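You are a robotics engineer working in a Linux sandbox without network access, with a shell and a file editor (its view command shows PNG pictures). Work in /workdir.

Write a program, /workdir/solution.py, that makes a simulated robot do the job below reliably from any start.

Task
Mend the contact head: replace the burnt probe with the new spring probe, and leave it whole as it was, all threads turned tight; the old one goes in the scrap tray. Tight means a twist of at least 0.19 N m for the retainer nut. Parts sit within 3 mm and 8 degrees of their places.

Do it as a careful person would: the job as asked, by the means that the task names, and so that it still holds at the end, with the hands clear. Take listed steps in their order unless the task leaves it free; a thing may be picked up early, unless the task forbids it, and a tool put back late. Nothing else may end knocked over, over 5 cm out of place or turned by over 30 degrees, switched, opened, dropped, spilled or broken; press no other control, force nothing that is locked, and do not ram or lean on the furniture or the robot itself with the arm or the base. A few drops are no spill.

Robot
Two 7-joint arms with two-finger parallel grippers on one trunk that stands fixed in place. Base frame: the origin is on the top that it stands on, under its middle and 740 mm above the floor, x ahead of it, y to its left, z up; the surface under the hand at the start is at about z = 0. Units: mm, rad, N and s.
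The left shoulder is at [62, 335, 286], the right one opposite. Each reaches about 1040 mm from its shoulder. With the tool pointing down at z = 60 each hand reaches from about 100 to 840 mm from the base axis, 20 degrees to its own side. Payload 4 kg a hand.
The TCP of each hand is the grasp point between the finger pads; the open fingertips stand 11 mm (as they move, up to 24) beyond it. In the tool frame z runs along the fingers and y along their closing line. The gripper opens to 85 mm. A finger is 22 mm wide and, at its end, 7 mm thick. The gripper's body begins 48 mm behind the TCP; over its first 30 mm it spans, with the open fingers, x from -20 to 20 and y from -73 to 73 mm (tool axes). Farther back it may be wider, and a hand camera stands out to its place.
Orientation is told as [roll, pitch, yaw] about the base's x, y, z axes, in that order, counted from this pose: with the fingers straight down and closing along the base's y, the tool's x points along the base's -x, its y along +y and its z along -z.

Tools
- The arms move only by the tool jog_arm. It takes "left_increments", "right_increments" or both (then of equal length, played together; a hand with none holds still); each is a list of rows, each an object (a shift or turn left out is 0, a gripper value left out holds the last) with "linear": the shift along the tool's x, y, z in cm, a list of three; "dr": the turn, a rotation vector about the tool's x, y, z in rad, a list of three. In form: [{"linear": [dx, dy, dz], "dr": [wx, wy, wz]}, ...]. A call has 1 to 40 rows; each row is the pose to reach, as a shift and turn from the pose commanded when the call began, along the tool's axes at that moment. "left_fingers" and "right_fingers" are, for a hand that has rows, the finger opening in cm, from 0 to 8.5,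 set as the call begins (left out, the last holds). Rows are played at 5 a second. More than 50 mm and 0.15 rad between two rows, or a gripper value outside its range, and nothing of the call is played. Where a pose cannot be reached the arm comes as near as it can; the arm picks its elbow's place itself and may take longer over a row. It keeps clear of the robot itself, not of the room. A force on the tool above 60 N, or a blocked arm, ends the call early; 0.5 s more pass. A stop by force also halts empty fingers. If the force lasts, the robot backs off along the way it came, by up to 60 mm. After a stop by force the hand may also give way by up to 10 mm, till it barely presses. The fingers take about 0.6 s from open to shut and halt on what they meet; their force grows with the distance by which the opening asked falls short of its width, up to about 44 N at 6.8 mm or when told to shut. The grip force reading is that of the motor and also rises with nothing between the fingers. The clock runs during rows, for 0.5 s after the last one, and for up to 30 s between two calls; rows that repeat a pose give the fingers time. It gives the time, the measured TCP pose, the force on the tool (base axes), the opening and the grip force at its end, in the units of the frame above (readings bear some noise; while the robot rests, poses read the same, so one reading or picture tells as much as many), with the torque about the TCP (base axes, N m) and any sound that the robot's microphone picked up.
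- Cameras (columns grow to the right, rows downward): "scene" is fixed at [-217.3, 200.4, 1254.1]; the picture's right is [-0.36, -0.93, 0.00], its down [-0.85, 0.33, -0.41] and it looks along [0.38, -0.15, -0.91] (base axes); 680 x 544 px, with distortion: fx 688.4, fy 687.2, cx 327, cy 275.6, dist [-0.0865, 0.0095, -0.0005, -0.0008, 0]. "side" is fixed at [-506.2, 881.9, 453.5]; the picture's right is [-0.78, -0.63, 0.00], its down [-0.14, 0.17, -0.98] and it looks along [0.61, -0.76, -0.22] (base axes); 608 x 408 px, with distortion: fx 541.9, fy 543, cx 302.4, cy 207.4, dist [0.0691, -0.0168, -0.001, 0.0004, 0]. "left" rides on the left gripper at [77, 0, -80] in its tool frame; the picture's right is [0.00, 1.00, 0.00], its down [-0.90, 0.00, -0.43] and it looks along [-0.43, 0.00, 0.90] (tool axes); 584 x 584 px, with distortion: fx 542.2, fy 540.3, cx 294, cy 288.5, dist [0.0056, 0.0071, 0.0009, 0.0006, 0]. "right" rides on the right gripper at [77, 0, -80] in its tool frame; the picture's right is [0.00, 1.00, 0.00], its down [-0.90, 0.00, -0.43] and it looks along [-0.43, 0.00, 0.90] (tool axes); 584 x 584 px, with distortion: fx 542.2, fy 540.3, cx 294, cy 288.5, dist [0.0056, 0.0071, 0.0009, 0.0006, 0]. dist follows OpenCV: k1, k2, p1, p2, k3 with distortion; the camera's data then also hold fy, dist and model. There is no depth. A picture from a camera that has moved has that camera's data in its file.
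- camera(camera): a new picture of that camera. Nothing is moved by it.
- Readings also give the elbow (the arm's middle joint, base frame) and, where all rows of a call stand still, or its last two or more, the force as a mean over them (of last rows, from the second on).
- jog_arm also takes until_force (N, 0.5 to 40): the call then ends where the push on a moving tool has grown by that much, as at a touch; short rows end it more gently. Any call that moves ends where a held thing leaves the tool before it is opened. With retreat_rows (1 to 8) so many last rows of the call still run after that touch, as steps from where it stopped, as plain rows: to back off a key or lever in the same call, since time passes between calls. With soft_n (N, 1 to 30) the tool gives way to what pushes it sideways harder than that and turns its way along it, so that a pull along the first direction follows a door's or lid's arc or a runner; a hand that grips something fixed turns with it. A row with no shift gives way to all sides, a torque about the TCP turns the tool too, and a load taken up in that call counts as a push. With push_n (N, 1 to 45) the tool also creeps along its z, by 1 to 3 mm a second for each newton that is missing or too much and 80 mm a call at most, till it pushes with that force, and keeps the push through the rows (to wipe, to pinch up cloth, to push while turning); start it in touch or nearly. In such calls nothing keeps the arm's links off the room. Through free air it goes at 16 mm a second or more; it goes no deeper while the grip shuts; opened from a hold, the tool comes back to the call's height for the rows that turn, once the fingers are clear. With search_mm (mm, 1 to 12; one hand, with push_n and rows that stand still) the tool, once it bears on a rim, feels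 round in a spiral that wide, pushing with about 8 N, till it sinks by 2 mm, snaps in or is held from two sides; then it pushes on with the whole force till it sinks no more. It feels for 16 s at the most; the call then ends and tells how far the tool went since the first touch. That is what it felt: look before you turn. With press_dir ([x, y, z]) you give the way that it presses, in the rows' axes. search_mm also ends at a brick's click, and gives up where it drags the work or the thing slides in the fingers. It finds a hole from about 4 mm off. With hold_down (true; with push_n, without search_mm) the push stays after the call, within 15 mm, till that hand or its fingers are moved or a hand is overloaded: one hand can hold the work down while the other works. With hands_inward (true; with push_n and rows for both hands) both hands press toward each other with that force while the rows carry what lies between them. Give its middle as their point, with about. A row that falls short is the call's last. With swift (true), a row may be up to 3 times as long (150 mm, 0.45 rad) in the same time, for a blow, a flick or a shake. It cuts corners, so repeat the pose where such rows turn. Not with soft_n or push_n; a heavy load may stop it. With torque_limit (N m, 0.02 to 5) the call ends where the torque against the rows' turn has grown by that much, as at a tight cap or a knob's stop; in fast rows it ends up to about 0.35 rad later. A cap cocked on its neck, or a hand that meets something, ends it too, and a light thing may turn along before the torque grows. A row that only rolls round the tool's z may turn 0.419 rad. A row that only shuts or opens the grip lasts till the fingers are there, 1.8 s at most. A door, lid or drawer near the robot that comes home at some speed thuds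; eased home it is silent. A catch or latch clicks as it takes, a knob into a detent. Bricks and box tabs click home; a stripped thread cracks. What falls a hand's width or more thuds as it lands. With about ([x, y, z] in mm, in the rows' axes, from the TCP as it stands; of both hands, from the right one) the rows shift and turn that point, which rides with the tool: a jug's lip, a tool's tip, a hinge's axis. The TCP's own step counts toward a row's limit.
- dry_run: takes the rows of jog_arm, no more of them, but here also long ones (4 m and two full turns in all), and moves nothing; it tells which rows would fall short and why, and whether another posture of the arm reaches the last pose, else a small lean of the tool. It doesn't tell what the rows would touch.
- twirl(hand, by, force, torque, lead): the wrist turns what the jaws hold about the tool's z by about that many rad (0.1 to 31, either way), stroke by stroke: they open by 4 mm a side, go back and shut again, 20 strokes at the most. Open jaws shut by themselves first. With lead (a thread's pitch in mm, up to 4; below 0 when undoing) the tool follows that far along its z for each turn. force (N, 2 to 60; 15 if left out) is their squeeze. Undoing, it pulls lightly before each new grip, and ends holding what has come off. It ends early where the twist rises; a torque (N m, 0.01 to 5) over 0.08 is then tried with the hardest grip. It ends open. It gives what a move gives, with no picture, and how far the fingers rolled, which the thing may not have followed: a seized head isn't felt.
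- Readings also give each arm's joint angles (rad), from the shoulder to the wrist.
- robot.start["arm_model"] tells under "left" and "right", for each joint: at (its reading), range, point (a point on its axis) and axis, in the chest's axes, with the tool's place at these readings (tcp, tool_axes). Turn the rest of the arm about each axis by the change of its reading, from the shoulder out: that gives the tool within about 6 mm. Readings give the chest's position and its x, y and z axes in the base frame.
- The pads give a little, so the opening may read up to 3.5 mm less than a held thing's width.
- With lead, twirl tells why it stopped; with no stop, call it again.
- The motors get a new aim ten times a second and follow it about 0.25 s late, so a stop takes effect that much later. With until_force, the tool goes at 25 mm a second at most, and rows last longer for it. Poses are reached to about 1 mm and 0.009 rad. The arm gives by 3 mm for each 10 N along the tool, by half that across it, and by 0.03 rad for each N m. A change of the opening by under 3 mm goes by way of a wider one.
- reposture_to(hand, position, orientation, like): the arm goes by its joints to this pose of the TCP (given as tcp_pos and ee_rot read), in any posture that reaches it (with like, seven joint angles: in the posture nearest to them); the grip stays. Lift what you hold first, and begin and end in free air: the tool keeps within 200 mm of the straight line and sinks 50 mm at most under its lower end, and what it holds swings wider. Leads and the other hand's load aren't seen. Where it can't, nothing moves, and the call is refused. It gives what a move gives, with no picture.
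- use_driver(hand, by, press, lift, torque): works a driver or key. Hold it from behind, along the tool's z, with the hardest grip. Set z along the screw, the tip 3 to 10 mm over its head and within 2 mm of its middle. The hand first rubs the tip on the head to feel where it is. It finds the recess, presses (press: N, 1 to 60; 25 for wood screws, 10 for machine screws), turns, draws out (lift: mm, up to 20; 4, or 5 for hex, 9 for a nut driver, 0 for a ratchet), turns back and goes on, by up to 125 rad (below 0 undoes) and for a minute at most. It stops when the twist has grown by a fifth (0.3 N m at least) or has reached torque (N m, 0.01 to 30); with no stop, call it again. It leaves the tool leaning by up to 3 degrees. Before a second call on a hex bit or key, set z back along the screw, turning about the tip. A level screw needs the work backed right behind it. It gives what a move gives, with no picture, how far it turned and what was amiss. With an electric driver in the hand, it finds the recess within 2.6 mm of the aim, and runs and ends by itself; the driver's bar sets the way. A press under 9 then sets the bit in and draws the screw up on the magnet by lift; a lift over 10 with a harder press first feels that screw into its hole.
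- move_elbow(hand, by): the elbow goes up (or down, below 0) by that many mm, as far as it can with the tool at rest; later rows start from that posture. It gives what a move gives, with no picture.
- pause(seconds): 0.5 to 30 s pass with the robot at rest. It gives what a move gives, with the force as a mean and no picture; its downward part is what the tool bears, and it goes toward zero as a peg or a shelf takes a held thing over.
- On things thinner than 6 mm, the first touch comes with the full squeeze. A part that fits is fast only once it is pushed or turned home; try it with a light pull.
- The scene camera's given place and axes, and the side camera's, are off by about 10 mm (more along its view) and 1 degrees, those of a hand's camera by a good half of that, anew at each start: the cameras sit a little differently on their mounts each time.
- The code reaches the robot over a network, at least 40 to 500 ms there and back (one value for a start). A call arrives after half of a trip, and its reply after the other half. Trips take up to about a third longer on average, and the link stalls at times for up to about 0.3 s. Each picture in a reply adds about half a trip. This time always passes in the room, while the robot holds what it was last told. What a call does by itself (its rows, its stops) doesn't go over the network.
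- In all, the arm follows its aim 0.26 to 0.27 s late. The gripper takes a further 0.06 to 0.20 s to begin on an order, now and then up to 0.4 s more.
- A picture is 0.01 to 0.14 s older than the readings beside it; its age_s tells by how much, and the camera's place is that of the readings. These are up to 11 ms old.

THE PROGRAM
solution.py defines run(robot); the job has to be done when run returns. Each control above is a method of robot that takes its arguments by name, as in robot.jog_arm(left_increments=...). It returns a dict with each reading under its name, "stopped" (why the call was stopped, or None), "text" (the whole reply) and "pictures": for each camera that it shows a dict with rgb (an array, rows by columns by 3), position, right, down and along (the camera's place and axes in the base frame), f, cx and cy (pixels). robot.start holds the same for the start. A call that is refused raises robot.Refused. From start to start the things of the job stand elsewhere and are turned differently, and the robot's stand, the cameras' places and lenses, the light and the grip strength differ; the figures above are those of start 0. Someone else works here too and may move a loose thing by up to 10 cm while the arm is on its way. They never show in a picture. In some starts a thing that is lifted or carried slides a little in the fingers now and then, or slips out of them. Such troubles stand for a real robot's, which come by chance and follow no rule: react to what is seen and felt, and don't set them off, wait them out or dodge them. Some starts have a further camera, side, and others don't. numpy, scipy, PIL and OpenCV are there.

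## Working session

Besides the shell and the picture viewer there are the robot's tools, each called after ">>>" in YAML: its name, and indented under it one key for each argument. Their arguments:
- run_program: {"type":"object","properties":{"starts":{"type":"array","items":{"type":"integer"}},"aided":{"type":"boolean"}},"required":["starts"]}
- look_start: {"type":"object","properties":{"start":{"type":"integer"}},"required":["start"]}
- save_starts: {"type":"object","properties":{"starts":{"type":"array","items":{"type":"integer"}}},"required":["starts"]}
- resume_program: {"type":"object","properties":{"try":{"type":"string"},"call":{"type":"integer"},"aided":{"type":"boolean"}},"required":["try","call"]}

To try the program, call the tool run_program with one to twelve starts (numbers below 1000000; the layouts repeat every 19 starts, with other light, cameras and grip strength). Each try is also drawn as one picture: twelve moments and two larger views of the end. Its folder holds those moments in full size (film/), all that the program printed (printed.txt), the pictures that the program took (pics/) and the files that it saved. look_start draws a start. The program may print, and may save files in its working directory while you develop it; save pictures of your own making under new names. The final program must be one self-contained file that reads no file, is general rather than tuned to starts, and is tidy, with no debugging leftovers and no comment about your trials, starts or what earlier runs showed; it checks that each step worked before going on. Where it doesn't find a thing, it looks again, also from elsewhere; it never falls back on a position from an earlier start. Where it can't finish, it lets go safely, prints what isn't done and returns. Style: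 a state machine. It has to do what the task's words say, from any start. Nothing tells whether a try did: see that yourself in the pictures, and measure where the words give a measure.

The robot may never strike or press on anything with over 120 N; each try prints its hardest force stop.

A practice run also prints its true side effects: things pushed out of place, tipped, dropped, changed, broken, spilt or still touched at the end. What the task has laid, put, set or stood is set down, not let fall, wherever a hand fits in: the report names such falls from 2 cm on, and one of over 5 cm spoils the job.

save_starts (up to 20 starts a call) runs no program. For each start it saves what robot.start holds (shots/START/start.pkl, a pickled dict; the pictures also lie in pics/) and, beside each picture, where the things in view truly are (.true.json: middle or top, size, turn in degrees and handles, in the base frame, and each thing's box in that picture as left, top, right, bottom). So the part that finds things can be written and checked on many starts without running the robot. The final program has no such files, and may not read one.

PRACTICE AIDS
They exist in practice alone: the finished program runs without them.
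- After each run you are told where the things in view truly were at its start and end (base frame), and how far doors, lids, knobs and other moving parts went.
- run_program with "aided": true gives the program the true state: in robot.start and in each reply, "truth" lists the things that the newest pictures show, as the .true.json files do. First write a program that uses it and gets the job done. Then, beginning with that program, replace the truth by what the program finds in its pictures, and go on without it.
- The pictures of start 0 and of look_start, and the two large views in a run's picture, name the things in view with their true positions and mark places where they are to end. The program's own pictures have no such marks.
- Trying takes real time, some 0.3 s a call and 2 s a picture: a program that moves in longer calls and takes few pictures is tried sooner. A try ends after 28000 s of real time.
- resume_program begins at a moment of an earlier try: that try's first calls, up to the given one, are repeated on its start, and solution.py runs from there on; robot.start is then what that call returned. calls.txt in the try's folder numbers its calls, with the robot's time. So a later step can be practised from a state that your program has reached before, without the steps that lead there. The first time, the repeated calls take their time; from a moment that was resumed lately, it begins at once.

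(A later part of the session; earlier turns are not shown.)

```bash
cd /workdir; cat src/a_base.py src/b_parts.py src/c_view.py
```

```text
"""Mend the contact head: swap its burnt probe for the new one and close it again.

Units are mm, rad and N. A pose is a 4 x 4 matrix in the base frame, whose
z = 0 is the bench top. A part's own frame has its origin in the middle of its
underside, x along its length and z up. A stance is a tool pose with a level
closing line, given as (x, y, z, heading, tilt): the heading is the side on
which the hand camera stands, and the tilt swings the fingers toward that side.
"""
import itertools

import cv2
import numpy as np
from scipy.optimize import least_squares, minimize
from scipy.spatial.transform import Rotation


class Trouble(Exception):
    """A step did not work."""


# ---------------------------------------------------------------- geometry

def frame(x=0.0, y=0.0, z=0.0, yaw=0.0, pitch=0.0, roll=0.0):
    """The pose at (x, y, z), turned about z, then its own y, then its own x."""
    pose = np.eye(4)
    pose[:3, :3] = Rotation.from_euler('ZYX', [yaw, pitch, roll]).as_matrix()
    pose[:3, 3] = x, y, z
    return pose


def moved(pose, points):
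    return np.asarray(points, float) @ pose[:3, :3].T + pose[:3, 3]


def inverse(pose):
    return np.linalg.inv(pose)


def wrap(angle, period=2 * np.pi):
    return (angle + period / 2) % period - period / 2


def yaw_of(pose):
    return np.arctan2(pose[1, 0], pose[0, 0])


def length(vectors):
    return np.linalg.norm(vectors, axis=-1)


def tool_poses(stances):
    """The tool's pose for each stance."""
    stances = np.asarray(stances, float)
    ch, sh = np.cos(stances[..., 3]), np.sin(stances[..., 3])
    ct, st = np.cos(stances[..., 4]), np.sin(stances[..., 4])
    poses = np.zeros(stances.shape[:-1] + (4, 4))
    poses[..., :3, 0] = np.stack([ch * ct, sh * ct, st], -1)
    poses[..., :2, 1] = np.stack([sh, -ch], -1)
    poses[..., :3, 2] = np.stack([ch * st, sh * st, -ct], -1)
    poses[..., :3, 3] = stances[..., :3]
    poses[..., 3, 3] = 1
    return poses


def stance_of(pose):
    """The stance nearest to a tool pose."""
    return np.r_[pose[:3, 3], np.arctan2(pose[0, 1], -pose[1, 1]),
                 np.arctan2(pose[2, 0], -pose[2, 2])]


def raised(stances, by):
    return np.asarray(stances, float) + np.array([0, 0, by, 0, 0])


# ---------------------------------------------------------------- the things of the job

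def prism(outline, bottom, top):
    return np.array([[x, y, z] for z in (bottom, top) for x, y in outline], float)


def slab(long, wide, bottom, top, chamfer=0.0):
    a, b = long / 2, wide / 2
    corner = [(a, b - chamfer), (a - chamfer, b)] if chamfer else [(a, b)]
    return prism([(x * i, y * j) for x, y in corner for i in (1, -1) for j in (1, -1)], bottom, top)


def drum(radius, bottom, top, x=0.0, y=0.0):
    angles = np.linspace(0, 2 * np.pi, 24, endpoint=False)
    return prism(np.c_[x + radius * np.cos(angles), y + radius * np.sin(angles)], bottom, top)


def lattice(xs, ys, zs):
    return np.array(list(itertools.product(xs, ys, zs)), float)


class Shape:
    """A thing as a few convex pieces, and the colour that tells it from the bench.

    A solid is (pose, half sizes, rounding): a box that the hand has to keep clear of.
    """

    root = np.array([0, 0, 12.0])   # the solids reach this far into what they stand on

    def __init__(self, name, colour, pieces):
        self.name, self.colour, self.pieces = name, colour, pieces
        self.bounds = [(piece.min(0), piece.max(0)) for piece in pieces]
        self.corners = np.concatenate(pieces)
        self.size = np.ptp(self.corners, axis=0)
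        self.middle = np.array([0, 0, self.size[2] / 2])
        self.round = abs(self.size[0] - self.size[1]) < 0.1

    def at(self, pose):
        return [moved(pose, piece) for piece in self.pieces]

    def face(self, pose):
        """The pieces that show in the shape's colour at this pose."""
        return self.pieces

    def solids(self, pose):
        return [(pose @ frame(*(low + high - self.root) / 2), (high - low + self.root) / 2, 0.0) for low, high in self.bounds]


class Part(Shape):
    """A shape that is handled.

    tips: how far over its underside the fingers end when it stands upright.
    holds: where the pads find a hold when they close along its y, and along its z.
    leans: the (pitch, roll) in degrees at which it also rests on the bench, the easiest to set upright first.
    """

    root = np.zeros(3)

    def __init__(self, name, colour, pieces, tips, holds, leans):
        super().__init__(name, colour, pieces)
        self.tips, self.holds, self.width = tips, dict(zip((1, 2), holds)), self.size[1]
        self.ribs = self.corners[::3] if self.round else np.concatenate([self.corners * [k, 1, 1] for k in (1, 0.6, 0.2)])
        between = np.concatenate([np.linspace(piece[:, None], piece, 13).reshape(-1, 3) for piece in pieces])
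        self.filling = between[np.unique(np.round(between * 16 / self.size.max()), axis=0, return_index=True)[1]]
        turns = [frame(pitch=pitch, roll=roll) @ frame(*-self.middle) for pitch, roll in np.radians([(0, 0), *leans])]
        self.rests = [frame(z=-moved(turn, self.corners)[:, 2].min()) @ turn for turn in turns]

    def turned(self, pose, yaw=0.0, roll=0.0):
        """A pose turned about the part's own middle."""
        return pose @ frame(*self.middle, yaw, 0, roll) @ frame(*-self.middle)

    def likeness(self, pose, known):
        """Of the poses with the same outline as this one, the nearest to a known pose."""
        halves = (0,) if self.round else (0, np.pi)
        return max((self.turned(pose, yaw, roll) for yaw in halves for roll in halves),
                   key=lambda twin: twin[:3, 2] @ known[:3, 2] + 0.3 * twin[:3, 0] @ known[:3, 0])


class Probe(Part):
    def __init__(self, name, colour):
        super().__init__(name, colour, [drum(6, 0, 30), np.r_[drum(2.5, 30, 43), drum(1, 46, 46)]], 17.5,
                         [lattice([0], [0], range(1, 30)), lattice((-2, 2), (-2, 2), [23])], [(90, 0)])


class Nut(Part):
    """A knurled drum on a collar. Where it does not face upward it mirrors the bench, and so does not show."""

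    def __init__(self):
        super().__init__('nut', 'grey', [drum(7.7, 0, 10), drum(12, 10, 23)], 9.3,
                         [lattice([0], [0], range(11, 23)), lattice(range(-6, 7, 3), range(-6, 7, 3), [11.5])],
                         [(67, 0), (90, 0), (180, 0)])
        self.top, self.underside = [drum(12, 23, 23)], [self.pieces[0], drum(12, 10, 10)]

    def face(self, pose):
        up = pose[2, :3]
        if abs(up[2]) > 0.95:
            return self.top if up[2] > 0 else self.underside
        return [piece[(piece[:, :2] @ up[:2] > -3) | (up[2] * (piece[:, 2] - piece[:, 2].mean()) > 1)]
                for piece in self.pieces]


class Tray(Shape):
    FLOOR = 4.0

    def __init__(self):
        super().__init__('scrap tray', 'orange', [slab(130, 100, 0, 30, 6)])

    def solids(self, pose):
        return ([(pose @ frame(x), np.array([4, 50, 30]), 0.0) for x in (-61, 61)]
                + [(pose @ frame(0, y), np.array([65, 4, 30]), 0.0) for y in (-46, 46)]
                + [(pose, np.array([65, 50, self.FLOOR]), 0.0)])


class Leaflet(Shape):
    """A sheet that leans back from its front edge, the local x axis, onto a leg."""

    LEAN = 0.47

    def __init__(self):
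        self.sheet = frame(roll=-self.LEAN)
        super().__init__('leaflet', 'paper', [moved(self.sheet, slab(420, 1, 0, 297))])

    def solids(self, pose):
        return [(pose @ self.sheet @ frame(0, 1, 148), np.array([210, 2, 149]), 0.0),
                (pose @ frame(0, 140, 80), np.array([210, 55, 80]), 0.0),
                (pose @ frame(0, 105, 10), np.array([210, 90, 10]), 0.0)]


GUARD = Part('guard', 'haze', [np.r_[slab(146, 40, 0, 58, 3), slab(140, 34, 62, 62, 3)]], 38.0,
             [lattice(range(-70, 71, 5), [0], range(3, 59, 5)), lattice((-71, 71), range(-17, 18), [31])],
             [(90, 0), (-90, 0), (0, 90), (0, -90), (0, 180)])
RETAINER = Part('retainer', 'green', [slab(130, 24, 0, 10, 4)], 1.8,
                [lattice(range(-60, 61, 3), [0], (2, 5, 8)), lattice(range(-60, 61, 4), (-9, -3, 3, 9), [5])], [])
NUT = Nut()
OLD, NEW = Probe('burnt probe', 'brown'), Probe('new probe', 'brass')
TRAY = Tray()
BLOCK = Shape('spares block', 'paper', [slab(60, 44, 0, 16)])
HEAD = Shape('contact head', 'thing', [slab(208, 72, 0, 10, 6), slab(156, 52, 10, 40, 3),
                                       slab(136, 32, 40, 46, 3), slab(16, 92, 14, 30), drum(4, 46, 80)])
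LEAFLET = Leaflet()

SOCKETS = (-52.0, -26.0, 26.0, 52.0)                                     # along the head
SEATED = [Probe('probe', 'brass') for _ in SOCKETS]
SEATS = {GUARD: 40.0, NUT: 72.0, RETAINER: 62.0, OLD: 32.0, NEW: 32.0}   # heights on the head
NUT_ON_STUD = 79.5                                                       # its height before the thread has caught
BOLTS = [drum(4.8, 11.2, 11.2, x, y) for x in (-92.0, 92.0) for y in (-24.0, 24.0)]
LOOKALIKES = {GUARD: [HEAD, LEAFLET, TRAY, BLOCK, RETAINER, NUT, OLD, NEW, *SEATED],
              NUT: [HEAD, LEAFLET, BLOCK], RETAINER: [LEAFLET], OLD: [LEAFLET], NEW: [LEAFLET, *SEATED]}


# ---------------------------------------------------------------- pictures

MAT_BLUENESS = 0.16   # half the log ratio of the bench mat's blue to its red in white light


def ramp(values, zero, one):
    return np.clip((values - zero) / (one - zero), 0, 1)


def camera_pose(picture):
    pose = np.eye(4)
    pose[:3, :3] = Rotation.from_matrix(np.transpose([picture[key] for key in ('right', 'down', 'along')])).as_matrix()
    pose[:3, 3] = picture['position']
    return pose


def sample(image, pixels):
    """The image's values at these (column, row) places; zero outside it."""
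    flat = np.nan_to_num(pixels.reshape(-1, 2), nan=-9).astype(np.float32)
    padded = np.pad(flat, ((0, -len(flat) % 512), (0, 0))).reshape(-1, 512, 2)
    return cv2.remap(image, padded, None, cv2.INTER_LINEAR).ravel()[:len(flat)].reshape(pixels.shape[:-1])


def finger_pieces(opening):
    """The parts of the gripper that its own camera sees, in the tool frame."""
    side, tip = opening / 2, finger_tip(opening)
    right = [prism([(x, y) for x in (-11.5, 11.5) for y in (side, side + 8)], tip - 40, tip + 1),
             np.r_[prism([(x, side + y) for x in (-12, 12) for y in (8, 13)], tip - 40, tip - 8),
                   prism([(x, side + y) for x in (-14, 14) for y in (3, 22)], tip - 50, tip - 32)],
             np.r_[prism([(x, side + y) for x in (-20, 20) for y in (3, 26)], tip - 60, tip - 38),
                   prism([(x, y) for x in (-20, 20) for y in (20, 78)], -70, tip - 70)]]
    return right + [piece * [1, -1, 1] for piece in right]


class View:
    """A picture with its camera, and its colours as measured against the blue bench mat."""

    def __init__(self, picture, arm=None):
        self.arm = arm
        self.given = camera_pose(picture)
        self.tool, self.opening = (arm.pose.copy(), arm.width) if arm else (None, None)
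        self.focal = np.array([picture['f'], picture.get('fy', picture['f'])])
        self.centre = np.array([picture['cx'], picture['cy']])
        self.distortion = picture.get('dist', [0] * 5)
        rgb = cv2.GaussianBlur(picture['rgb'].astype(np.float32), (0, 0), 0.7)
        logs = np.log(rgb + 6)
        warm = (logs[..., 0] - logs[..., 2]) / 2
        mat = warm <= max(min(-0.085, np.percentile(warm, 10) + 0.05), np.percentile(warm, 1))
        grey = np.exp(np.median(logs[mat], axis=0) + [MAT_BLUENESS, 0, -MAT_BLUENESS])
        logs = np.log(rgb + 6 * grey / grey.mean())
        red, green, blue = np.moveaxis(logs - np.median(logs[mat], axis=0), -1, 0)
        self.warm, self.verdant, self.light = np.float16([(red - blue) / 2, green - (red + blue) / 2, (red + green + blue) / 3])

    @property
    def camera(self):
        return self.tool @ self.arm.mount if self.arm else self.given

    def colour(self, name):
        """How well each pixel matches a colour, from 0 to 1."""
        warm, verdant, light = (image.astype(np.float32) for image in (self.warm, self.verdant, self.light))
        neutral = ramp(np.abs(verdant), 0.09, 0.05) * ramp(warm, 0.4, 0.3)
        return {'bench': lambda: ramp(np.hypot(warm, verdant), 0.1, 0.04),
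                'thing': lambda: ramp(warm, 0.01, 0.17),
                'haze': lambda: ramp(cv2.GaussianBlur(warm - 0.8 * verdant, (0, 0), 1.2), 0.008, 0.032),
                'grey': lambda: ramp(warm, 0.02, 0.14) * neutral * ramp(light, -1.1, -0.8),
                'paper': lambda: ramp(warm, 0.03, 0.18) * neutral * ramp(light, -0.6, -0.3),
                'green': lambda: ramp(verdant, 0.02, 0.14) * ramp(warm, 0.5, 0.38),
                'brass': lambda: ramp(verdant - 0.14 * warm, 0.0, 0.08) * ramp(warm, 0.26, 0.4),
                'brown': lambda: ramp(warm, 0.17, 0.25) * ramp(verdant, 0.06, 0.01) * ramp(warm + 0.3 * light, 0.44, 0.34) * ramp(light, -0.3, -0.6),
                'orange': lambda: ramp(warm, 0.15, 0.55) * ramp(verdant, 0.12, 0.05),
                'dark': lambda: ramp(light, 0.2, -1.2)}[name]()

    def pixels(self, points):
        """Where points given in the camera's frame appear; nan far outside the picture."""
        flat = points[..., :2] / np.maximum(points[..., 2:], 1)
        x, y, square = flat[..., 0], flat[..., 1], (flat ** 2).sum(-1)
        k1, k2, p1, p2, k3 = self.distortion
        near = np.minimum(square, 0.8)
        gain = 1 + near * (k1 + near * (k2 + near * k3))
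        shift = np.stack([2 * p1 * x * y + p2 * (square + 2 * x * x), p1 * (square + 2 * y * y) + 2 * p2 * x * y], -1)
        return (flat * gain[..., None] + shift * (square < 0.8)[..., None]) * self.focal + self.centre

    def project(self, points):
        return self.pixels(moved(inverse(self.camera), points))

    def cover(self, pieces, margin=0):
        """A mask of what convex pieces, given in the base frame, cover in the picture."""
        mask = np.zeros(self.warm.shape, np.uint8)
        for piece in pieces:
            points = moved(inverse(self.camera), piece)
            ahead = points[:, 2] > 20
            cuts = [a + (b - a) * (a[2] - 20) / (a[2] - b[2]) for a in points[ahead] for b in points[~ahead]]
            if ahead.any():
                corners = np.round(self.pixels(np.array([*points[ahead], *cuts]))).astype(np.int32)
                cv2.fillConvexPoly(mask, cv2.convexHull(corners), 1)
        return cv2.dilate(mask, np.ones((2 * margin + 1, 2 * margin + 1), np.uint8))

    def open_to_view(self, hiding=(), margin=3):
        """1 where neither the camera's own fingers nor the hiding pieces show."""
        fingers = [moved(self.tool, piece) for piece in finger_pieces(self.opening)] if self.arm else []
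        return (1 - self.cover([*fingers, *hiding], margin)).astype(np.float32)

    def over_mat(self):
        """1 within the outline of all that shows of the bench mat."""
        mask = np.zeros(self.warm.shape, np.float32)
        mat = cv2.erode(np.uint8(self.colour('bench') * self.open_to_view() > 0.5), np.ones((9, 9)))
        return cv2.fillConvexPoly(mask, cv2.convexHull(cv2.findNonZero(mat)), 1) if mat.any() else mask
```

```bash
cd /workdir; cat src/d_fit.py src/d_sight.py
```

```text
# ---------------------------------------------------------------- finding things in pictures

def inner_points(pieces):
    """Points well inside convex pieces."""
    points = []
    for piece in pieces:
        middle = piece.mean(0)
        corners = piece[::max(1, len(piece) // 12)]
        points += [middle + (corners - middle) * share for share in (0.35, 0.75)]
    return np.concatenate(points)


def outer_points(pieces, margin):
    """Points on the bench that ring the footprint of convex pieces."""
    footprint = np.concatenate(pieces)[:, :2]
    angles = np.linspace(0, 2 * np.pi, 16, endpoint=False)
    grown = (footprint[:, None] + margin * np.c_[np.cos(angles), np.sin(angles)]).reshape(-1, 2)
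    ring = cv2.convexHull(grown.astype(np.float32))[:, 0]
    ring = np.r_[ring, ring[:1]]
    way = np.r_[0, np.cumsum(length(np.diff(ring, axis=0)))]
    marks = np.linspace(0, way[-1], 24, endpoint=False)
    return np.c_[np.interp(marks, way, ring[:, 0]), np.interp(marks, way, ring[:, 1]), np.zeros(24)]


def search(views, marks, centre, radius, step, yaws, hiding=()):
    """Slide and turn a pattern over the bench; gives its best pose and score.

    Each mark is (points, colour, weight). A mark adds its weight times the mean
    match at those of its points that are seen, less where few of them are.
    """
    border = int(max(length(points[:, :2]).max() for points, _, _ in marks) / step) + 2
    count = 2 * int(radius / step) + 1
    ticks = (np.arange(count + 2 * border) - border - count // 2) * step
    grid = np.stack(np.meshgrid(centre[0] + ticks, centre[1] + ticks, indexing='ij'), -1)
    masks = [view.open_to_view(hiding) for view in views]
    colours = {name: [view.colour(name) * mask for view, mask in zip(views, masks)]
               for name in {colour for _, colour, _ in marks}}
    layers = {}

    def layer(colour, height):
        if (colour, height) not in layers:
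            points = np.concatenate([grid, np.full(grid.shape[:2] + (1,), height)], -1)
            places = [view.project(points) for view in views]
            seen = sum(sample(mask, place) for mask, place in zip(masks, places))
            match = sum(sample(image, place) for image, place in zip(colours[colour], places))
            layers[colour, height] = np.stack([match / np.maximum(seen, 1), np.minimum(seen, 1)])
        return layers[colour, height]

    best = -np.inf, None
    for yaw in yaws:
        score = 0
        for points, colour, weight in marks:
            cells = np.round(moved(frame(yaw=yaw), points) / step).astype(int)
            match, seen = sum(layer(colour, k * step)[:, border + i:, border + j:][:, :count, :count]
                              for i, j, k in cells) / len(cells)
            score = score + weight * match / np.maximum(seen, 0.6)
        i, j = np.unravel_index(score.argmax(), score.shape)
        if score[i, j] > best[0]:
            best = score[i, j], frame(*grid[border + i, border + j], yaw=yaw)
    return best[1], best[0]


def outline(view, pieces, to_camera):
    """Points on the outline of convex pieces: in their own frame, in the picture, and the outward normals."""
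    flats = [view.pixels(moved(to_camera, piece)).astype(np.float32) for piece in pieces]
    orders = [cv2.convexHull(flat, returnPoints=False)[:, 0] for flat in flats]
    points, normals = [], []
    for index, (piece, flat, order) in enumerate(zip(pieces, flats, orders)):
        following = np.roll(order, -1)
        edges = flat[following] - flat[order]
        way = np.r_[0, np.cumsum(length(edges))]
        count = int(np.clip(way[-1] / 4, 16, 160))
        marks = (np.arange(count) + 0.5) * way[-1] / count
        edge = np.searchsorted(way, marks) - 1
        share = ((marks - way[edge]) / length(edges)[edge])[:, None]
        normal = edges[edge, ::-1] * [1, -1] / length(edges)[edge, None]
        places = flat[order[edge]] + share * edges[edge]
        others = [flats[k][orders[k]] for k in range(len(pieces)) if k != index]
        bare = [all(cv2.pointPolygonTest(hull, tuple(map(float, place)), True) < -1 for hull in others)
                for place in places]
        points.append((piece[order[edge]] * (1 - share) + piece[following[edge]] * share)[bare])
        normals.append(normal[bare])
    points = np.concatenate(points)
    return points, view.pixels(moved(to_camera, points)), np.concatenate(normals)


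def edges(image, mask, places, normals, reach):
    """How far out along its normal each place has a falling edge, whether it has one, whether it is in view."""
    offsets = np.arange(-reach - 2.5, reach + 2.6, 0.5)
    profiles = sample(image, places[:, None] + offsets[:, None] * normals[:, None])
    sums = np.cumsum(np.pad(profiles, ((0, 0), (1, 0))), axis=1)
    fall = (sums[:, 5:-6] - sums[:, :-11] - sums[:, 11:] + sums[:, 6:-5]) / 5
    offsets = offsets[5:-5]
    peak = np.clip((fall * (1 - 0.4 * np.abs(offsets) / reach)).argmax(1), 1, len(offsets) - 2)
    before, top, after = (fall[np.arange(len(fall)), peak + k] for k in (-1, 0, 1))
    offset = offsets[peak] + 0.5 * np.clip((after - before) / np.maximum(2 * (2 * top - before - after), 1e-6), -1, 1)
    shown = [sample(mask, places + normals * shift[:, None]) > 0.99 for shift in (0 * offset, offset - 3, offset + 3)]
    return offset, (top > 0.15) & np.all(shown, axis=0), shown[0]


def align(targets, to_camera, spread, reaches):
    """Fit outlines to colour edges; gives the parameters and the share of the outline that fits.

    Each target is (view, pieces, colour, mask). to_camera(parameters, view) is the
    pose of the pieces in the camera's frame. The parameters start at zero and are
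    expected within their spread. Each colour may bleed over its edge by a pixel or so.
    """
    views = list({id(target[0]): target[0] for target in targets}.values())
    colours = sorted({target[2] for target in targets})
    images = {key: view.colour(key[1]) for key, view in {(id(t[0]), t[2]): t[0] for t in targets}.items()}
    count, spread = len(spread), np.r_[spread, np.full(len(colours), 0.3)]
    parameters, share = np.zeros(len(spread)), 0.0
    for reach in reaches:
        matches, expected = [], 0
        for view, pieces, colour, mask in targets:
            points, places, normals = outline(view, pieces, to_camera(parameters[:count], view))
            offset, found, shown = edges(images[id(view), colour], mask, places, normals, reach)
            matches.append((view, count + colours.index(colour), points[found],
                            (places + normals * offset[:, None])[found], normals[found]))
            expected += shown.sum()
        if sum(len(match[2]) for match in matches) < 12:
            return parameters[:count], 0.0

        def misfit(values):
            poses = {id(view): to_camera(values[:count], view) for view in views}
            return np.concatenate([((view.pixels(moved(poses[id(view)], points)) - places) * normals).sum(1)
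                                   + values[bleed] for view, bleed, points, places, normals in matches]
                                  + [values / spread])

        solution = least_squares(misfit, parameters, x_scale=spread, loss='soft_l1', f_scale=max(0.5, reach / 8),
                                 max_nfev=15)
        parameters = solution.x
        share = (np.abs(solution.fun[:-len(spread)]) < 2).sum() / max(expected, 1)
    return parameters[:count], share


def refine(shape, pose, views, hiding=(), spread=(10, 10, 0.2), reaches=(12, 6, 3)):
    """Shift and turn a shape that rests on a level surface till it fits the pictures."""
    def placed(values):
        return frame(*pose[:2, 3] + values[:2], yaw=values[2]) @ frame(*-pose[:2, 3]) @ pose

    targets = [(view, shape.face(pose), shape.colour, view.open_to_view(hiding)) for view in views]
    values, share = align(targets, lambda values, view: inverse(view.camera) @ placed(values), spread, reaches)
    return placed(values), share


def head_marks():
    top = [(x, y, 72) for x in (-58, -40, -20, 20, 40, 58) for y in (-6, 6)]
    rim = [(x, y, 10) for x in (-98, -60, -25, 25, 60, 98) for y in (-30, 30)] + [(-98, 0, 10), (98, 0, 10)]
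    ring = outer_points(HEAD.pieces[:1], 16)
    return [(np.array(top, float), 'green', 0.45), (np.array(rim, float), 'thing', 0.2),
            (ring, 'bench', 0.35), (ring, 'paper', -0.35)]


def leaflet_marks():
    face = moved(LEAFLET.sheet, [(x, 0, z) for x in np.linspace(-195, 195, 7) for z in (14, 70, 160, 270)])
    foot = moved(LEAFLET.sheet, [(x, 0, 14) for x in np.linspace(-198, 198, 15)])
    ahead = np.array([(x, -14, 0) for x in np.linspace(-198, 198, 15)] + [(x, 10, 0) for x in (-226, 226)] * 2, float)
    return [(face, 'thing', 0.3), (face, 'bench', -0.6), (foot, 'paper', 0.4), (foot, 'bench', -0.4),
            (ahead, 'bench', 0.3), (ahead, 'paper', -0.4)]


def plain_marks(shape):
    return [(inner_points(shape.face(np.eye(4))), shape.colour, 1.0), (outer_points(shape.pieces, 9), shape.colour, -1.0)]


def calibrate(arm, head, views):
    """Fit the hand camera's mount and the head's place to views of the head from several sides.

    The head's whole outline gives a first fit, its bolts and its plate's edge the fine one.
    """
    mount, retainer = arm.mount, moved(frame(z=SEATS[RETAINER]), RETAINER.pieces[0])
    spread = [10, 10, 15, 0.02, 0.02, 0.02, 10, 10, 0.03]

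    def poses(values):
        return mount @ frame(*values[:6]), head @ frame(values[6], values[7], yaw=values[8])

    def to_camera(values, view):
        new_mount, new_head = poses(values)
        return inverse(view.tool @ new_mount) @ new_head

    targets = [(view, HEAD.pieces[:2] + [retainer], 'thing', view.open_to_view(margin=12)) for view in views]
    mount, head = poses(align(targets, to_camera, spread, (40, 30, 20, 10, 5))[0])
    arm.mount, targets = mount, []
    for view in views:
        mask = view.open_to_view([moved(head, piece) for piece in HEAD.pieces[1:] + [retainer]], 4)
        targets += [(view, HEAD.pieces[:1], 'thing', mask)] + [(view, [bolt], 'dark', mask) for bolt in BOLTS]
    values, share = align(targets, to_camera, spread, (5, 3, 2))
    arm.mount, head = poses(values)
    return head, share


class Sighting:
    """What some views say about a part that may lie anyhow.

    Each pixel votes for or against belonging to it, and a pose scores the votes
    within its outlines. Pixels off the mat or of things that look like the part
    say nothing, and those of things that may hide it say little against it.
    """

    def __init__(self, part, views, alike, hiding):
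        self.part, self.views = part, views
        self.cameras = [inverse(view.camera) for view in views]
        self.random = np.random.default_rng(0)
        self.votes = []
        for view in views:
            votes = (2 * view.colour(part.colour) - 1) * view.open_to_view(alike) * view.over_mat()
            if part is GUARD:
                clear = cv2.erode(np.float32(np.hypot(view.warm, view.verdant) < 0.12), np.ones((5, 5)))
                votes = np.maximum(votes, -0.5) * clear
            votes = np.where(view.cover(hiding, 2), np.maximum(votes, -0.3), votes)
            _, blobs, stats, _ = cv2.connectedComponentsWithStats(np.uint8(votes > 0))
            largest = 4 * np.prod(np.sort(part.size)[1:]) * (view.focal[0] / view.camera[2, 3]) ** 2
            self.votes.append(np.where((blobs > 0) & (stats[blobs, cv2.CC_STAT_AREA] > largest), 0, votes))

    def tally(self, poses, images=None):
        """For each pose the sum of the votes within its outlines, and their area, both in square mm."""
        faces = [self.part.face(pose) for pose in poses]
        points = np.concatenate([moved(pose, piece) for pose, face in zip(poses, faces) for piece in face])
        sums = np.zeros((len(poses), 2))
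        for view, camera, votes in zip(self.views, self.cameras, images or self.votes):
            pixels = np.clip(np.round(view.pixels(moved(camera, points))), -300, 900).astype(np.int32)
            scales = (moved(camera, np.array(poses)[:, :3] @ np.r_[self.part.middle, 1])[:, 2] / view.focal[0]) ** 2
            for index, face in enumerate(faces):
                count = sum(map(len, face))
                flat, pixels = pixels[:count], pixels[count:]
                x, y, wide, high = cv2.boundingRect(flat)
                window = votes[max(y, 0):max(y + high, 0), max(x, 0):max(x + wide, 0)]
                if window.size:
                    mask, flat = np.zeros(window.shape, np.uint8), flat - np.int32([max(x, 0), max(y, 0)])
                    for piece in face:
                        cv2.fillConvexPoly(mask, cv2.convexHull(flat[:len(piece)]), 1)
                        flat = flat[len(piece):]
                    area = cv2.countNonZero(mask) * scales[index]
                    sums[index] += cv2.mean(window, mask)[0] * area, area
        return sums.T

    def match(self, pose):
        """From -1 to 1, how well the pixels that have a say bear out a pose."""
        votes, area = self.tally([pose])[:, 0]
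        cast = self.tally([pose], [np.abs(image) for image in self.votes])[0, 0]
        return votes / max(cast, 0.2 * area, 50.0 * len(self.views))

    def guesses(self, poses, around):
        """These poses, turned at random and shifted level to where a view has the part's colour within a space."""
        poses = np.array([frame(yaw=yaw) for yaw in self.random.uniform(0, 2 * np.pi, len(poses))]) @ poses
        for view, votes, batch in zip(self.views, self.votes, np.array_split(poses, len(self.views))):
            weights = np.maximum(cv2.blur(votes, (7, 7)) * view.cover([around]) - 0.2, 1e-9).astype(float).ravel()
            picks = self.random.choice(weights.size, len(batch), p=weights / weights.sum())
            flat = (np.c_[np.unravel_index(picks, votes.shape)[::-1]] - view.centre) / view.focal
            eye, rays = view.camera[:3, 3], np.c_[flat, np.ones(len(batch))] @ view.camera[:3, :3].T
            middles = batch[:, :3] @ np.r_[self.part.middle, 1]
            spots = eye + rays * ((middles[:, 2] - eye[2]) / np.minimum(rays[:, 2], -0.3))[:, None]
            batch[:, :2, 3] += spots[:, :2] - middles[:, :2]
        return poses

    def improve(self, poses, reach, solids=(), level=True):
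        """The best pose that steps of up to this reach lead to from these poses, and its score.

        A level step only slides the part and turns it about the vertical. It may not sink into the solids.
        """
        part = self.part

        def scored(poses):
            ribs = part.ribs @ poses[:, :3, :3].transpose(0, 2, 1) + poses[:, None, :3, 3]
            sunk = np.maximum(0, -1.5 - np.minimum(gaps(ribs, solids), ribs[..., 2]).min(1))
            votes, area = self.tally(poses)
            return votes - 0.03 * sunk * area

        arms = np.array([length(np.delete(part.size, axis)) / 2.5 for axis in range(3)])
        scores = scored(poses)
        for limit in np.geomspace(reach, 0.8, 12 if level else 36):
            keep = np.argsort(-scores)[:6]
            parents = poses[self.random.choice(keep, 48)]
            steps = self.random.normal(size=(48, 6)) * limit * self.random.uniform(0.15, 1, (48, 1))
            turns = np.einsum('nij,nj->ni', parents[:, :3, :3], steps[:, 3:] / arms)
            if level:
                steps[:, 2], turns = 0, turns * [0, 0, 1]
            children = parents.copy()
            children[:, :3, :3] = Rotation.from_rotvec(turns).as_matrix() @ parents[:, :3, :3]
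            children[:, :3, 3] += steps[:, :3] + (parents - children)[:, :3, :3] @ part.middle
            poses, scores = np.r_[poses[keep], children], np.r_[scores[keep], scored(children)]
        return poses[scores.argmax()], scores.max()

    def both_ways(self, poses, solids=(), level=True):
        """Improve poses, and for a round part also its best pose turned end for end."""
        reach = self.part.size.max() / 6
        pose, score = self.improve(poses, reach, solids, level)
        if not self.part.round or abs(pose[2, 2]) > 0.95:
            return pose, score
        middle = moved(pose, self.part.middle)
        twin = frame(*middle, np.pi) @ frame(*-middle) @ pose
        return max((pose, score), self.improve(twin[None], reach, solids, level), key=lambda found: found[1])

    def at_rest(self, around, solids=()):
        """The best pose and score for each way in which the part can rest on the bench."""
        return [self.both_ways(self.guesses(np.array([rest] * 300), around), solids)
                for rest in self.part.rests if self.part.round or rest[2, :3].sum() > 0]

    def best_pose(self, around, seats, solids):
        """The pose that fits best: at rest on the bench, at one of the seats, or askew against a solid."""
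        part = self.part
        found = self.at_rest(around, solids) + [self.improve(seat[None], 1) for seat in seats]
        pose, score = max(found, key=lambda item: item[1])
        score += 0.05 * abs(score)
        leaning = np.array([frame(pitch=pitch, roll=roll) @ frame(*-part.middle)
                            for pitch, roll in self.random.uniform(-np.pi / 2, np.pi / 2, (500, 2)) * [1, 1 + part.round]])
        leaning[:, 2, 3] -= (leaning[:, 2] @ np.c_[part.corners, np.ones(len(part.corners))].T).min(1)
        perched = leaning + self.random.uniform(0, 80, (500, 1, 1)) * (frame(z=1) - np.eye(4))
        self.debug = found, []
        for starts in (self.guesses(leaning, around), self.guesses(perched, around), *(item[0][None] for item in found[-2:])):
            askew, better = self.both_ways(starts, solids, level=False)
            self.debug[1].append(better)
            if better > score and gaps(moved(askew, part.filling), solids).min() < 5:
                pose, score = askew, better
        return pose
```

```bash
cd /workdir; cat src/e_arm.py src/f_space.py
```

```text
# ---------------------------------------------------------------- arms

READING_AXES = np.diag([-1.0, 1.0, -1.0])   # the tool's axes where its turn reads zero
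WIDE_OPEN = 85.0
OVER_ALL = 330.0                            # a height of the TCP that clears all things on the bench
CROSSING = 32


class Arm:
    """One arm: its readings, its reach and its moves."""

    def __init__(self, robot, side):
        self.robot, self.side = robot, side
        start, model = robot.start, robot.start['arm_model'][side]
        chest = np.eye(4)
        chest[:3, :3] = np.transpose(start['chest axes'])
        chest[:3, 3] = start['chest position']
        self.model_joints = np.array(model['at'])
        self.limits = np.array(model['range']).T
        self.points = moved(chest, model['point'])
        self.axes = np.array(model['axis']) @ chest[:3, :3].T
        self.axes /= length(self.axes)[:, None]
        self.model_tool = np.eye(4)
        self.model_tool[:3, :3] = np.transpose(model['tool_axes'])
        self.model_tool[:3, 3] = model['tcp']
        self.model_tool = chest @ self.model_tool
        self.shoulder = np.r_[self.points[0, :2], self.points[1, 2]]
        self.upper, self.fore, self.hand = length(np.diff(
            [*self.points[[1, 3, 5]], self.model_tool[:3, 3]], axis=0))
        self.roll_sense = np.sign(self.axes[6] @ self.model_tool[:3, 2])
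        self.read(start)
        self.aim = self.pose.copy()
        self.opening = self.width
        self.home = raised(self.stance, max(0.0, 380 - self.stance[2]))
        self.mount = inverse(self.pose) @ camera_pose(start['pictures'][side])
        self.calibrated = False
        self.parked = False

    def read(self, reply):
        side = self.side
        self.pose = np.eye(4)
        self.pose[:3, :3] = Rotation.from_euler('xyz', reply[side + '_ee_rot']).as_matrix() @ READING_AXES
        self.pose[:3, 3] = reply[side + '_tcp_pos']
        self.stance = stance_of(self.pose)
        self.width = reply[side + '_width']
        self.force = np.array(reply.get(side + '_mean force', reply[side + '_force']))
        self.moment = np.array(reply[side + '_moment'])
        self.joints = np.array(reply[side + '_joint angles'])
        self.elbow = np.array(reply[side + '_elbow'])

    def call(self, control, **arguments):
        reply = getattr(self.robot, control)(**arguments)
        self.read(reply)
        return reply

    def settle(self):
        self.call('pause', seconds=0.5)

    def look(self):
        self.settle()
        return View(self.robot.camera(camera=self.side)['pictures'][self.side], self)

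    # Reach

    def links(self, stances):
        """Elbow and wrist for each stance with the elbow up, and whether the arm gets there."""
        poses = tool_poses(stances)
        along = poses[..., :3, 2]
        wrist = poses[..., :3, 3] - self.hand * along
        span = wrist - self.shoulder
        reach, radius = length(span), np.maximum(length(span[..., :2]), 1)
        cosine = (self.upper ** 2 + reach ** 2 - self.fore ** 2) / (2 * self.upper * reach)
        rise = np.arctan2(span[..., 2], radius) + np.arccos(np.clip(cosine, -1, 1))
        elbow = self.shoulder + self.upper * np.concatenate(
            [span[..., :2] * (np.cos(rise) / radius)[..., None], np.sin(rise)[..., None]], -1)
        forearm = np.einsum('...i,...ij->...j', wrist - elbow, poses[..., :3, :3]) / self.fore
        bend = np.arccos(np.clip(forearm[..., 2], -1, 1))
        roll = np.arctan2(forearm[..., 1], forearm[..., 0])
        slack = np.minimum.reduce([(reach - 256) / 100, (722 - reach) / 100, (radius - 180) / 100,
                                   (length(poses[..., :2, 3] - self.shoulder[:2]) - 150) / 100,
                                   1.92 - bend, bend - 0.3, 2.5 - np.abs(roll)])
        return elbow, wrist, slack

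    def azimuth(self, points):
        points = np.asarray(points)
        return np.arctan2(points[..., 1] - self.shoulder[1], points[..., 0] - self.shoulder[0])

    def chain(self, joints):
        """The tool's pose, the elbow and the wrist at these joint angles."""
        poses = [np.eye(4)]
        for point, axis, turn in zip(self.points, self.axes, joints - self.model_joints):
            step = np.eye(4)
            step[:3, :3] = Rotation.from_rotvec(axis * turn).as_matrix()
            step[:3, 3] = point - step[:3, :3] @ point
            poses.append(poses[-1] @ step)
        return poses[7] @ self.model_tool, moved(poses[3], self.points[3]), moved(poses[5], self.points[5])

    def posture(self, stance):
        """Joint angles that reach a stance with the elbow up."""
        goal, azimuth = tool_poses(stance), self.azimuth(stance)

        def misfit(joints):
            error = inverse(goal) @ self.chain(joints)[0]
            return np.r_[error[:3, 3], 300 * Rotation.from_matrix(error[:3, :3]).as_rotvec(), 30 * joints[2]]

        guess = [azimuth * self.axes[0, 2], 0.3, 0, 1.6, 0, 1.3, -self.roll_sense * wrap(stance[3] - azimuth)]
        return least_squares(misfit, np.clip(guess, *(0.95 * self.limits)), bounds=self.limits).x

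    def routes(self, goal):
        """Ways to a stance in batches, the shortest first: up, across by way of a third place, down.

        Each way is a list of stances from over the aim to the goal; the first CROSSING of them lead across.
        """
        ends = np.array([stance_of(self.aim), goal])
        rolled = -self.roll_sense * self.joints[6]
        twists = ends[:, 3] - self.azimuth(ends)
        ends[:, 3] = rolled + wrap(twists[0] - rolled), wrap(twists[1])
        heights, detours = np.arange(ends[:, 2].min(), max(OVER_ALL, ends[:, 2].min() + 1), 25), range(-240, 241, 60)
        knots = []
        for height, x, y, share in itertools.product(heights, detours, detours, (0.5, 0.0, 1.0)):
            first, last = np.maximum(ends, [-np.inf, -np.inf, height, -np.inf, -np.inf])
            between = first + (last - first) * [0.5, 0.5, 0.5, share, share] + [x, y, 0, 0, 0]
            knots.append([ends[0], first, between, last, ends[1]])
        knots = np.array(knots)
        knots = knots[np.argsort(length(np.diff(knots, axis=1) * [1, 1, 1, 30, 30]).sum(1), kind='stable')]
        for batch in np.array_split(knots, len(knots) // 60):
            ways = np.concatenate([np.linspace(batch[:, k], batch[:, k + 1], count, axis=1)
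                                   for k, count in ((1, CROSSING // 2), (2, CROSSING // 2), (3, 8))], axis=1)
            ways[..., 3] += self.azimuth(ways)
            yield ways

    def can_follow(self, ways):
        """Whether each way is in reach and does not swing round while the upper arm stands upright."""
        elbow, wrist, slack = self.links(ways)
        outward = wrist[..., :2] - self.shoulder[:2]
        lean = ((elbow[..., :2] - self.shoulder[:2]) * outward).sum(-1) / length(outward) / self.upper
        swing = (np.abs(wrap(np.diff(self.azimuth(wrist)))) * (lean[:, 1:] < 0.15)).sum(1)
        return (swing < 0.25) & (slack.min(1) > min(0.0, self.links(stance_of(self.aim))[2] - 0.03))

    # Moves

    def rows(self, poses):
        steps = inverse(self.aim) @ np.asarray(poses)
        return [{'linear': (step[:3, 3] / 10).tolist(),
                 'dr': Rotation.from_matrix(step[:3, :3]).as_rotvec().tolist()} for step in steps]

    def play(self, poses, opening=None, **stops):
        """Play tool poses as rows; gives whether one of the stops asked for ended the move."""
        for first in range(0, len(poses), 40):
            batch, options = poses[first:first + 40], dict(stops)
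            if opening is not None:
                self.opening = opening
                options[self.side + '_fingers'] = opening / 10
            reply = self.call('jog_arm', **{self.side + '_increments': self.rows(batch)}, **options)
            if reply['stopped']:
                self.aim = self.pose.copy()
                if not stops:
                    raise Trouble(f'the {self.side} arm was stopped: {reply["stopped"]}')
                return True
            self.aim = np.array(batch[-1])
        return False

    def follow(self, legs, step=40.0, **options):
        """Go along lists of stances in rows of about this length, pausing at the end of each."""
        poses = []
        for leg in legs:
            leg = np.array(leg, float)
            leg[:, 3] = np.unwrap(leg[:, 3])
            change = np.diff(leg, axis=0)
            effort = np.r_[0, np.cumsum(np.maximum(length(change[:, :3]) / step, length(change[:, 3:]) / 0.13))]
            if effort[-1] > 1e-3:
                marks = np.linspace(0, effort[-1], int(effort[-1]) + 2)
                rows = np.transpose([np.interp(marks, effort, column) for column in leg.T])
                poses += [*tool_poses(rows[1:]), *tool_poses(leg[[-1, -1]])]
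        return self.play(poses or [tool_poses(legs[-1][-1])], **options)

    def line(self, goal, step=40.0, **options):
        return self.follow([[stance_of(self.aim), goal]], step, **options)

    def lift(self, by, step=40.0, **options):
        return self.line(raised(stance_of(self.aim), by), step, **options)

    def feel_down(self, height, force=4.0, step=1.5):
        """Sink to this height of the TCP; gives whether something stopped the tool on the way."""
        goal = stance_of(self.aim)
        goal[2] = height
        touched = self.line(goal, step, until_force=force)
        if touched:
            self.settle()
            self.aim = tool_poses(np.r_[goal[:2], self.stance[2], goal[3:]])
        return touched

    def trim(self, goal):
        """Correct what a move in free air has left of its way to a stance."""
        for _ in range(4):
            self.settle()
            error = self.stance - goal
            if length(error[:2]) < 0.8 and abs(error[2]) < 1.2 and length(wrap(error[3:])) < 0.012:
                return
            if length(wrap(error[3:])) >= 0.012:
                self.aim = self.pose.copy()
            self.aim[:3, 3] = self.stance[:3]
            self.line(goal, 10)
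        self.settle()
        if length(self.stance[:3] - goal[:3]) > 3:
            raise Trouble(f'the {self.side} arm does not reach its goal')

    def fingers(self, opening):
        self.play([self.aim], opening)
        self.settle()

    def keep_elbow_up(self):
        if abs(self.joints[2]) > 0.45:
            self.call('move_elbow', hand=self.side, by=200)

    def reposture(self, pose, joints):
        turn = Rotation.from_matrix(pose[:3, :3] @ READING_AXES).as_euler('xyz')
        reply = self.call('reposture_to', hand=self.side, position=pose[:3, 3].tolist(),
                          orientation=turn.tolist(), like=np.asarray(joints).tolist())
        self.aim = np.array(self.pose if reply['stopped'] else pose)
        if reply['stopped']:
            raise Trouble(f'the {self.side} arm was stopped: {reply["stopped"]}')

    def rise(self):
        self.lift(max(0.0, OVER_ALL - self.aim[2, 3]))

    def park(self):
        """Hold the hand high over the way from the shoulder to where it stood."""
        if not self.parked:
            self.rise()
            joints = np.array([self.azimuth(self.home) * self.axes[0, 2], 0, 0, 0.4, 0, 1.9, self.joints[6]])
            self.reposture(self.chain(joints)[0], joints)
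            self.parked = True

    def ready(self):
        """Bring the hand over its starting place with the elbow up and the wrist in mid range."""
        if not self.parked:
            self.rise()
        stance = np.r_[self.home[:3], self.azimuth(self.home), 0]
        self.reposture(tool_poses(stance), self.posture(stance))
        self.parked = False


# ---------------------------------------------------------------- clearance

def rod(start, end, radius):
    """A solid is (pose, half sizes, rounding): this one is a capsule."""
    start, end = np.asarray(start, float), np.asarray(end, float)
    way = end - start
    pose = frame(*(start + end) / 2, np.arctan2(way[1], way[0]), np.arctan2(-way[2], length(way[:2])))
    return pose, np.array([length(way) / 2, 0, 0]), radius


TRUNK = [rod((0, 0, 0), (0, 0, 40), 54), (frame(-25, 0, 85), np.array([100, 30, 18]), 0.0),
         rod((0, 0, 100), (-190, 0, 800), 24), (frame(-100, 0, 950), np.array([90, 140, 90]), 0.0)]


def gaps(points, solids):
    """The distance from each point to the nearest solid."""
    nearest = np.full(np.shape(points)[:-1], np.inf)
    for pose, half, rounding in solids:
        excess = np.abs((points - pose[:3, 3]) @ pose[:3, :3]) - half
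        nearest = np.minimum(nearest, length(np.maximum(excess, 0)) + np.minimum(excess.max(-1), 0) - rounding)
    return nearest


def finger_tip(opening):
    """How far the fingertips stand beyond the TCP."""
    return np.interp(opening, [12, 25, 40, 60, 85], [24.2, 23.9, 22.6, 19.0, 11.0])


def hand_balls(opening):
    """Balls (x, y, z, radius) that cover the hand, in the tool frame."""
    side, tip = opening / 2, finger_tip(opening)
    half = [(6, side + 3.5, tip - 5, 5), (-6, side + 3.5, tip - 5, 5), (5, side + 5, tip - 15, 7),
            (-5, side + 5, tip - 15, 7), (0, side + 9, tip - 28, 13), (0, side + 14, tip - 45, 19),
            (0, side / 2 + 32, -45, 21), (0, side / 4 + 46, -68, 21), (0, 18, -62, 21), (60, 26, -154, 28)]
    middle = [(0, 0, -105, 42), (0, 0, -150, 48), (0, 0, -205, 50), (0, 0, -260, 50), (0, 0, -310, 55),
              (83, 0, -103, 28), (50, 0, -105, 22), (-42, 0, -107, 26)]
    return np.array(half + [(x, -y, z, r) for x, y, z, r in half] + middle, float)


def load_balls(part, grip):
    """Balls that cover a part held at this pose in the tool frame."""
    radius = min(part.size[1:]) / 2
    spots = [np.linspace(low + radius, high - radius, int((high - low) / radius / 1.5) + 1)
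             if high - low > 2 * radius else [(low + high) / 2]
             for low, high in zip(part.corners.min(0), part.corners.max(0))]
    centres = moved(grip, list(itertools.product(*spots)))
    return np.c_[centres, np.full(len(centres), radius)]


def clearance(arm, stances, balls, solids):
    """The least gap of hand and forearm at each stance."""
    poses = tool_poses(stances)
    centres = np.einsum('...ij,bj->...bi', poses[..., :3, :3], balls[:, :3]) + poses[..., None, :3, 3]
    elbow, wrist, _ = arm.links(stances)
    forearm = np.stack([wrist + (elbow - wrist) * share for share in (0.25, 0.5, 0.75, 1.0)], -2)
    return np.minimum((gaps(centres, solids) - balls[:, 3]).min(-1), (gaps(forearm, solids) - 52).min(-1))


def arm_solids(arm, moving):
    """What an arm puts in the way: its column, and when it stands by also its links."""
    solids = [rod(arm.shoulder * [1, 1, 0], arm.shoulder, 54)]
    if not moving:
        _, elbow, wrist = arm.chain(arm.joints)
        solids += [rod(arm.shoulder, elbow, 56), rod(elbow, wrist, 52), rod(wrist, arm.pose[:3, 3], 80)]
    return solids
```

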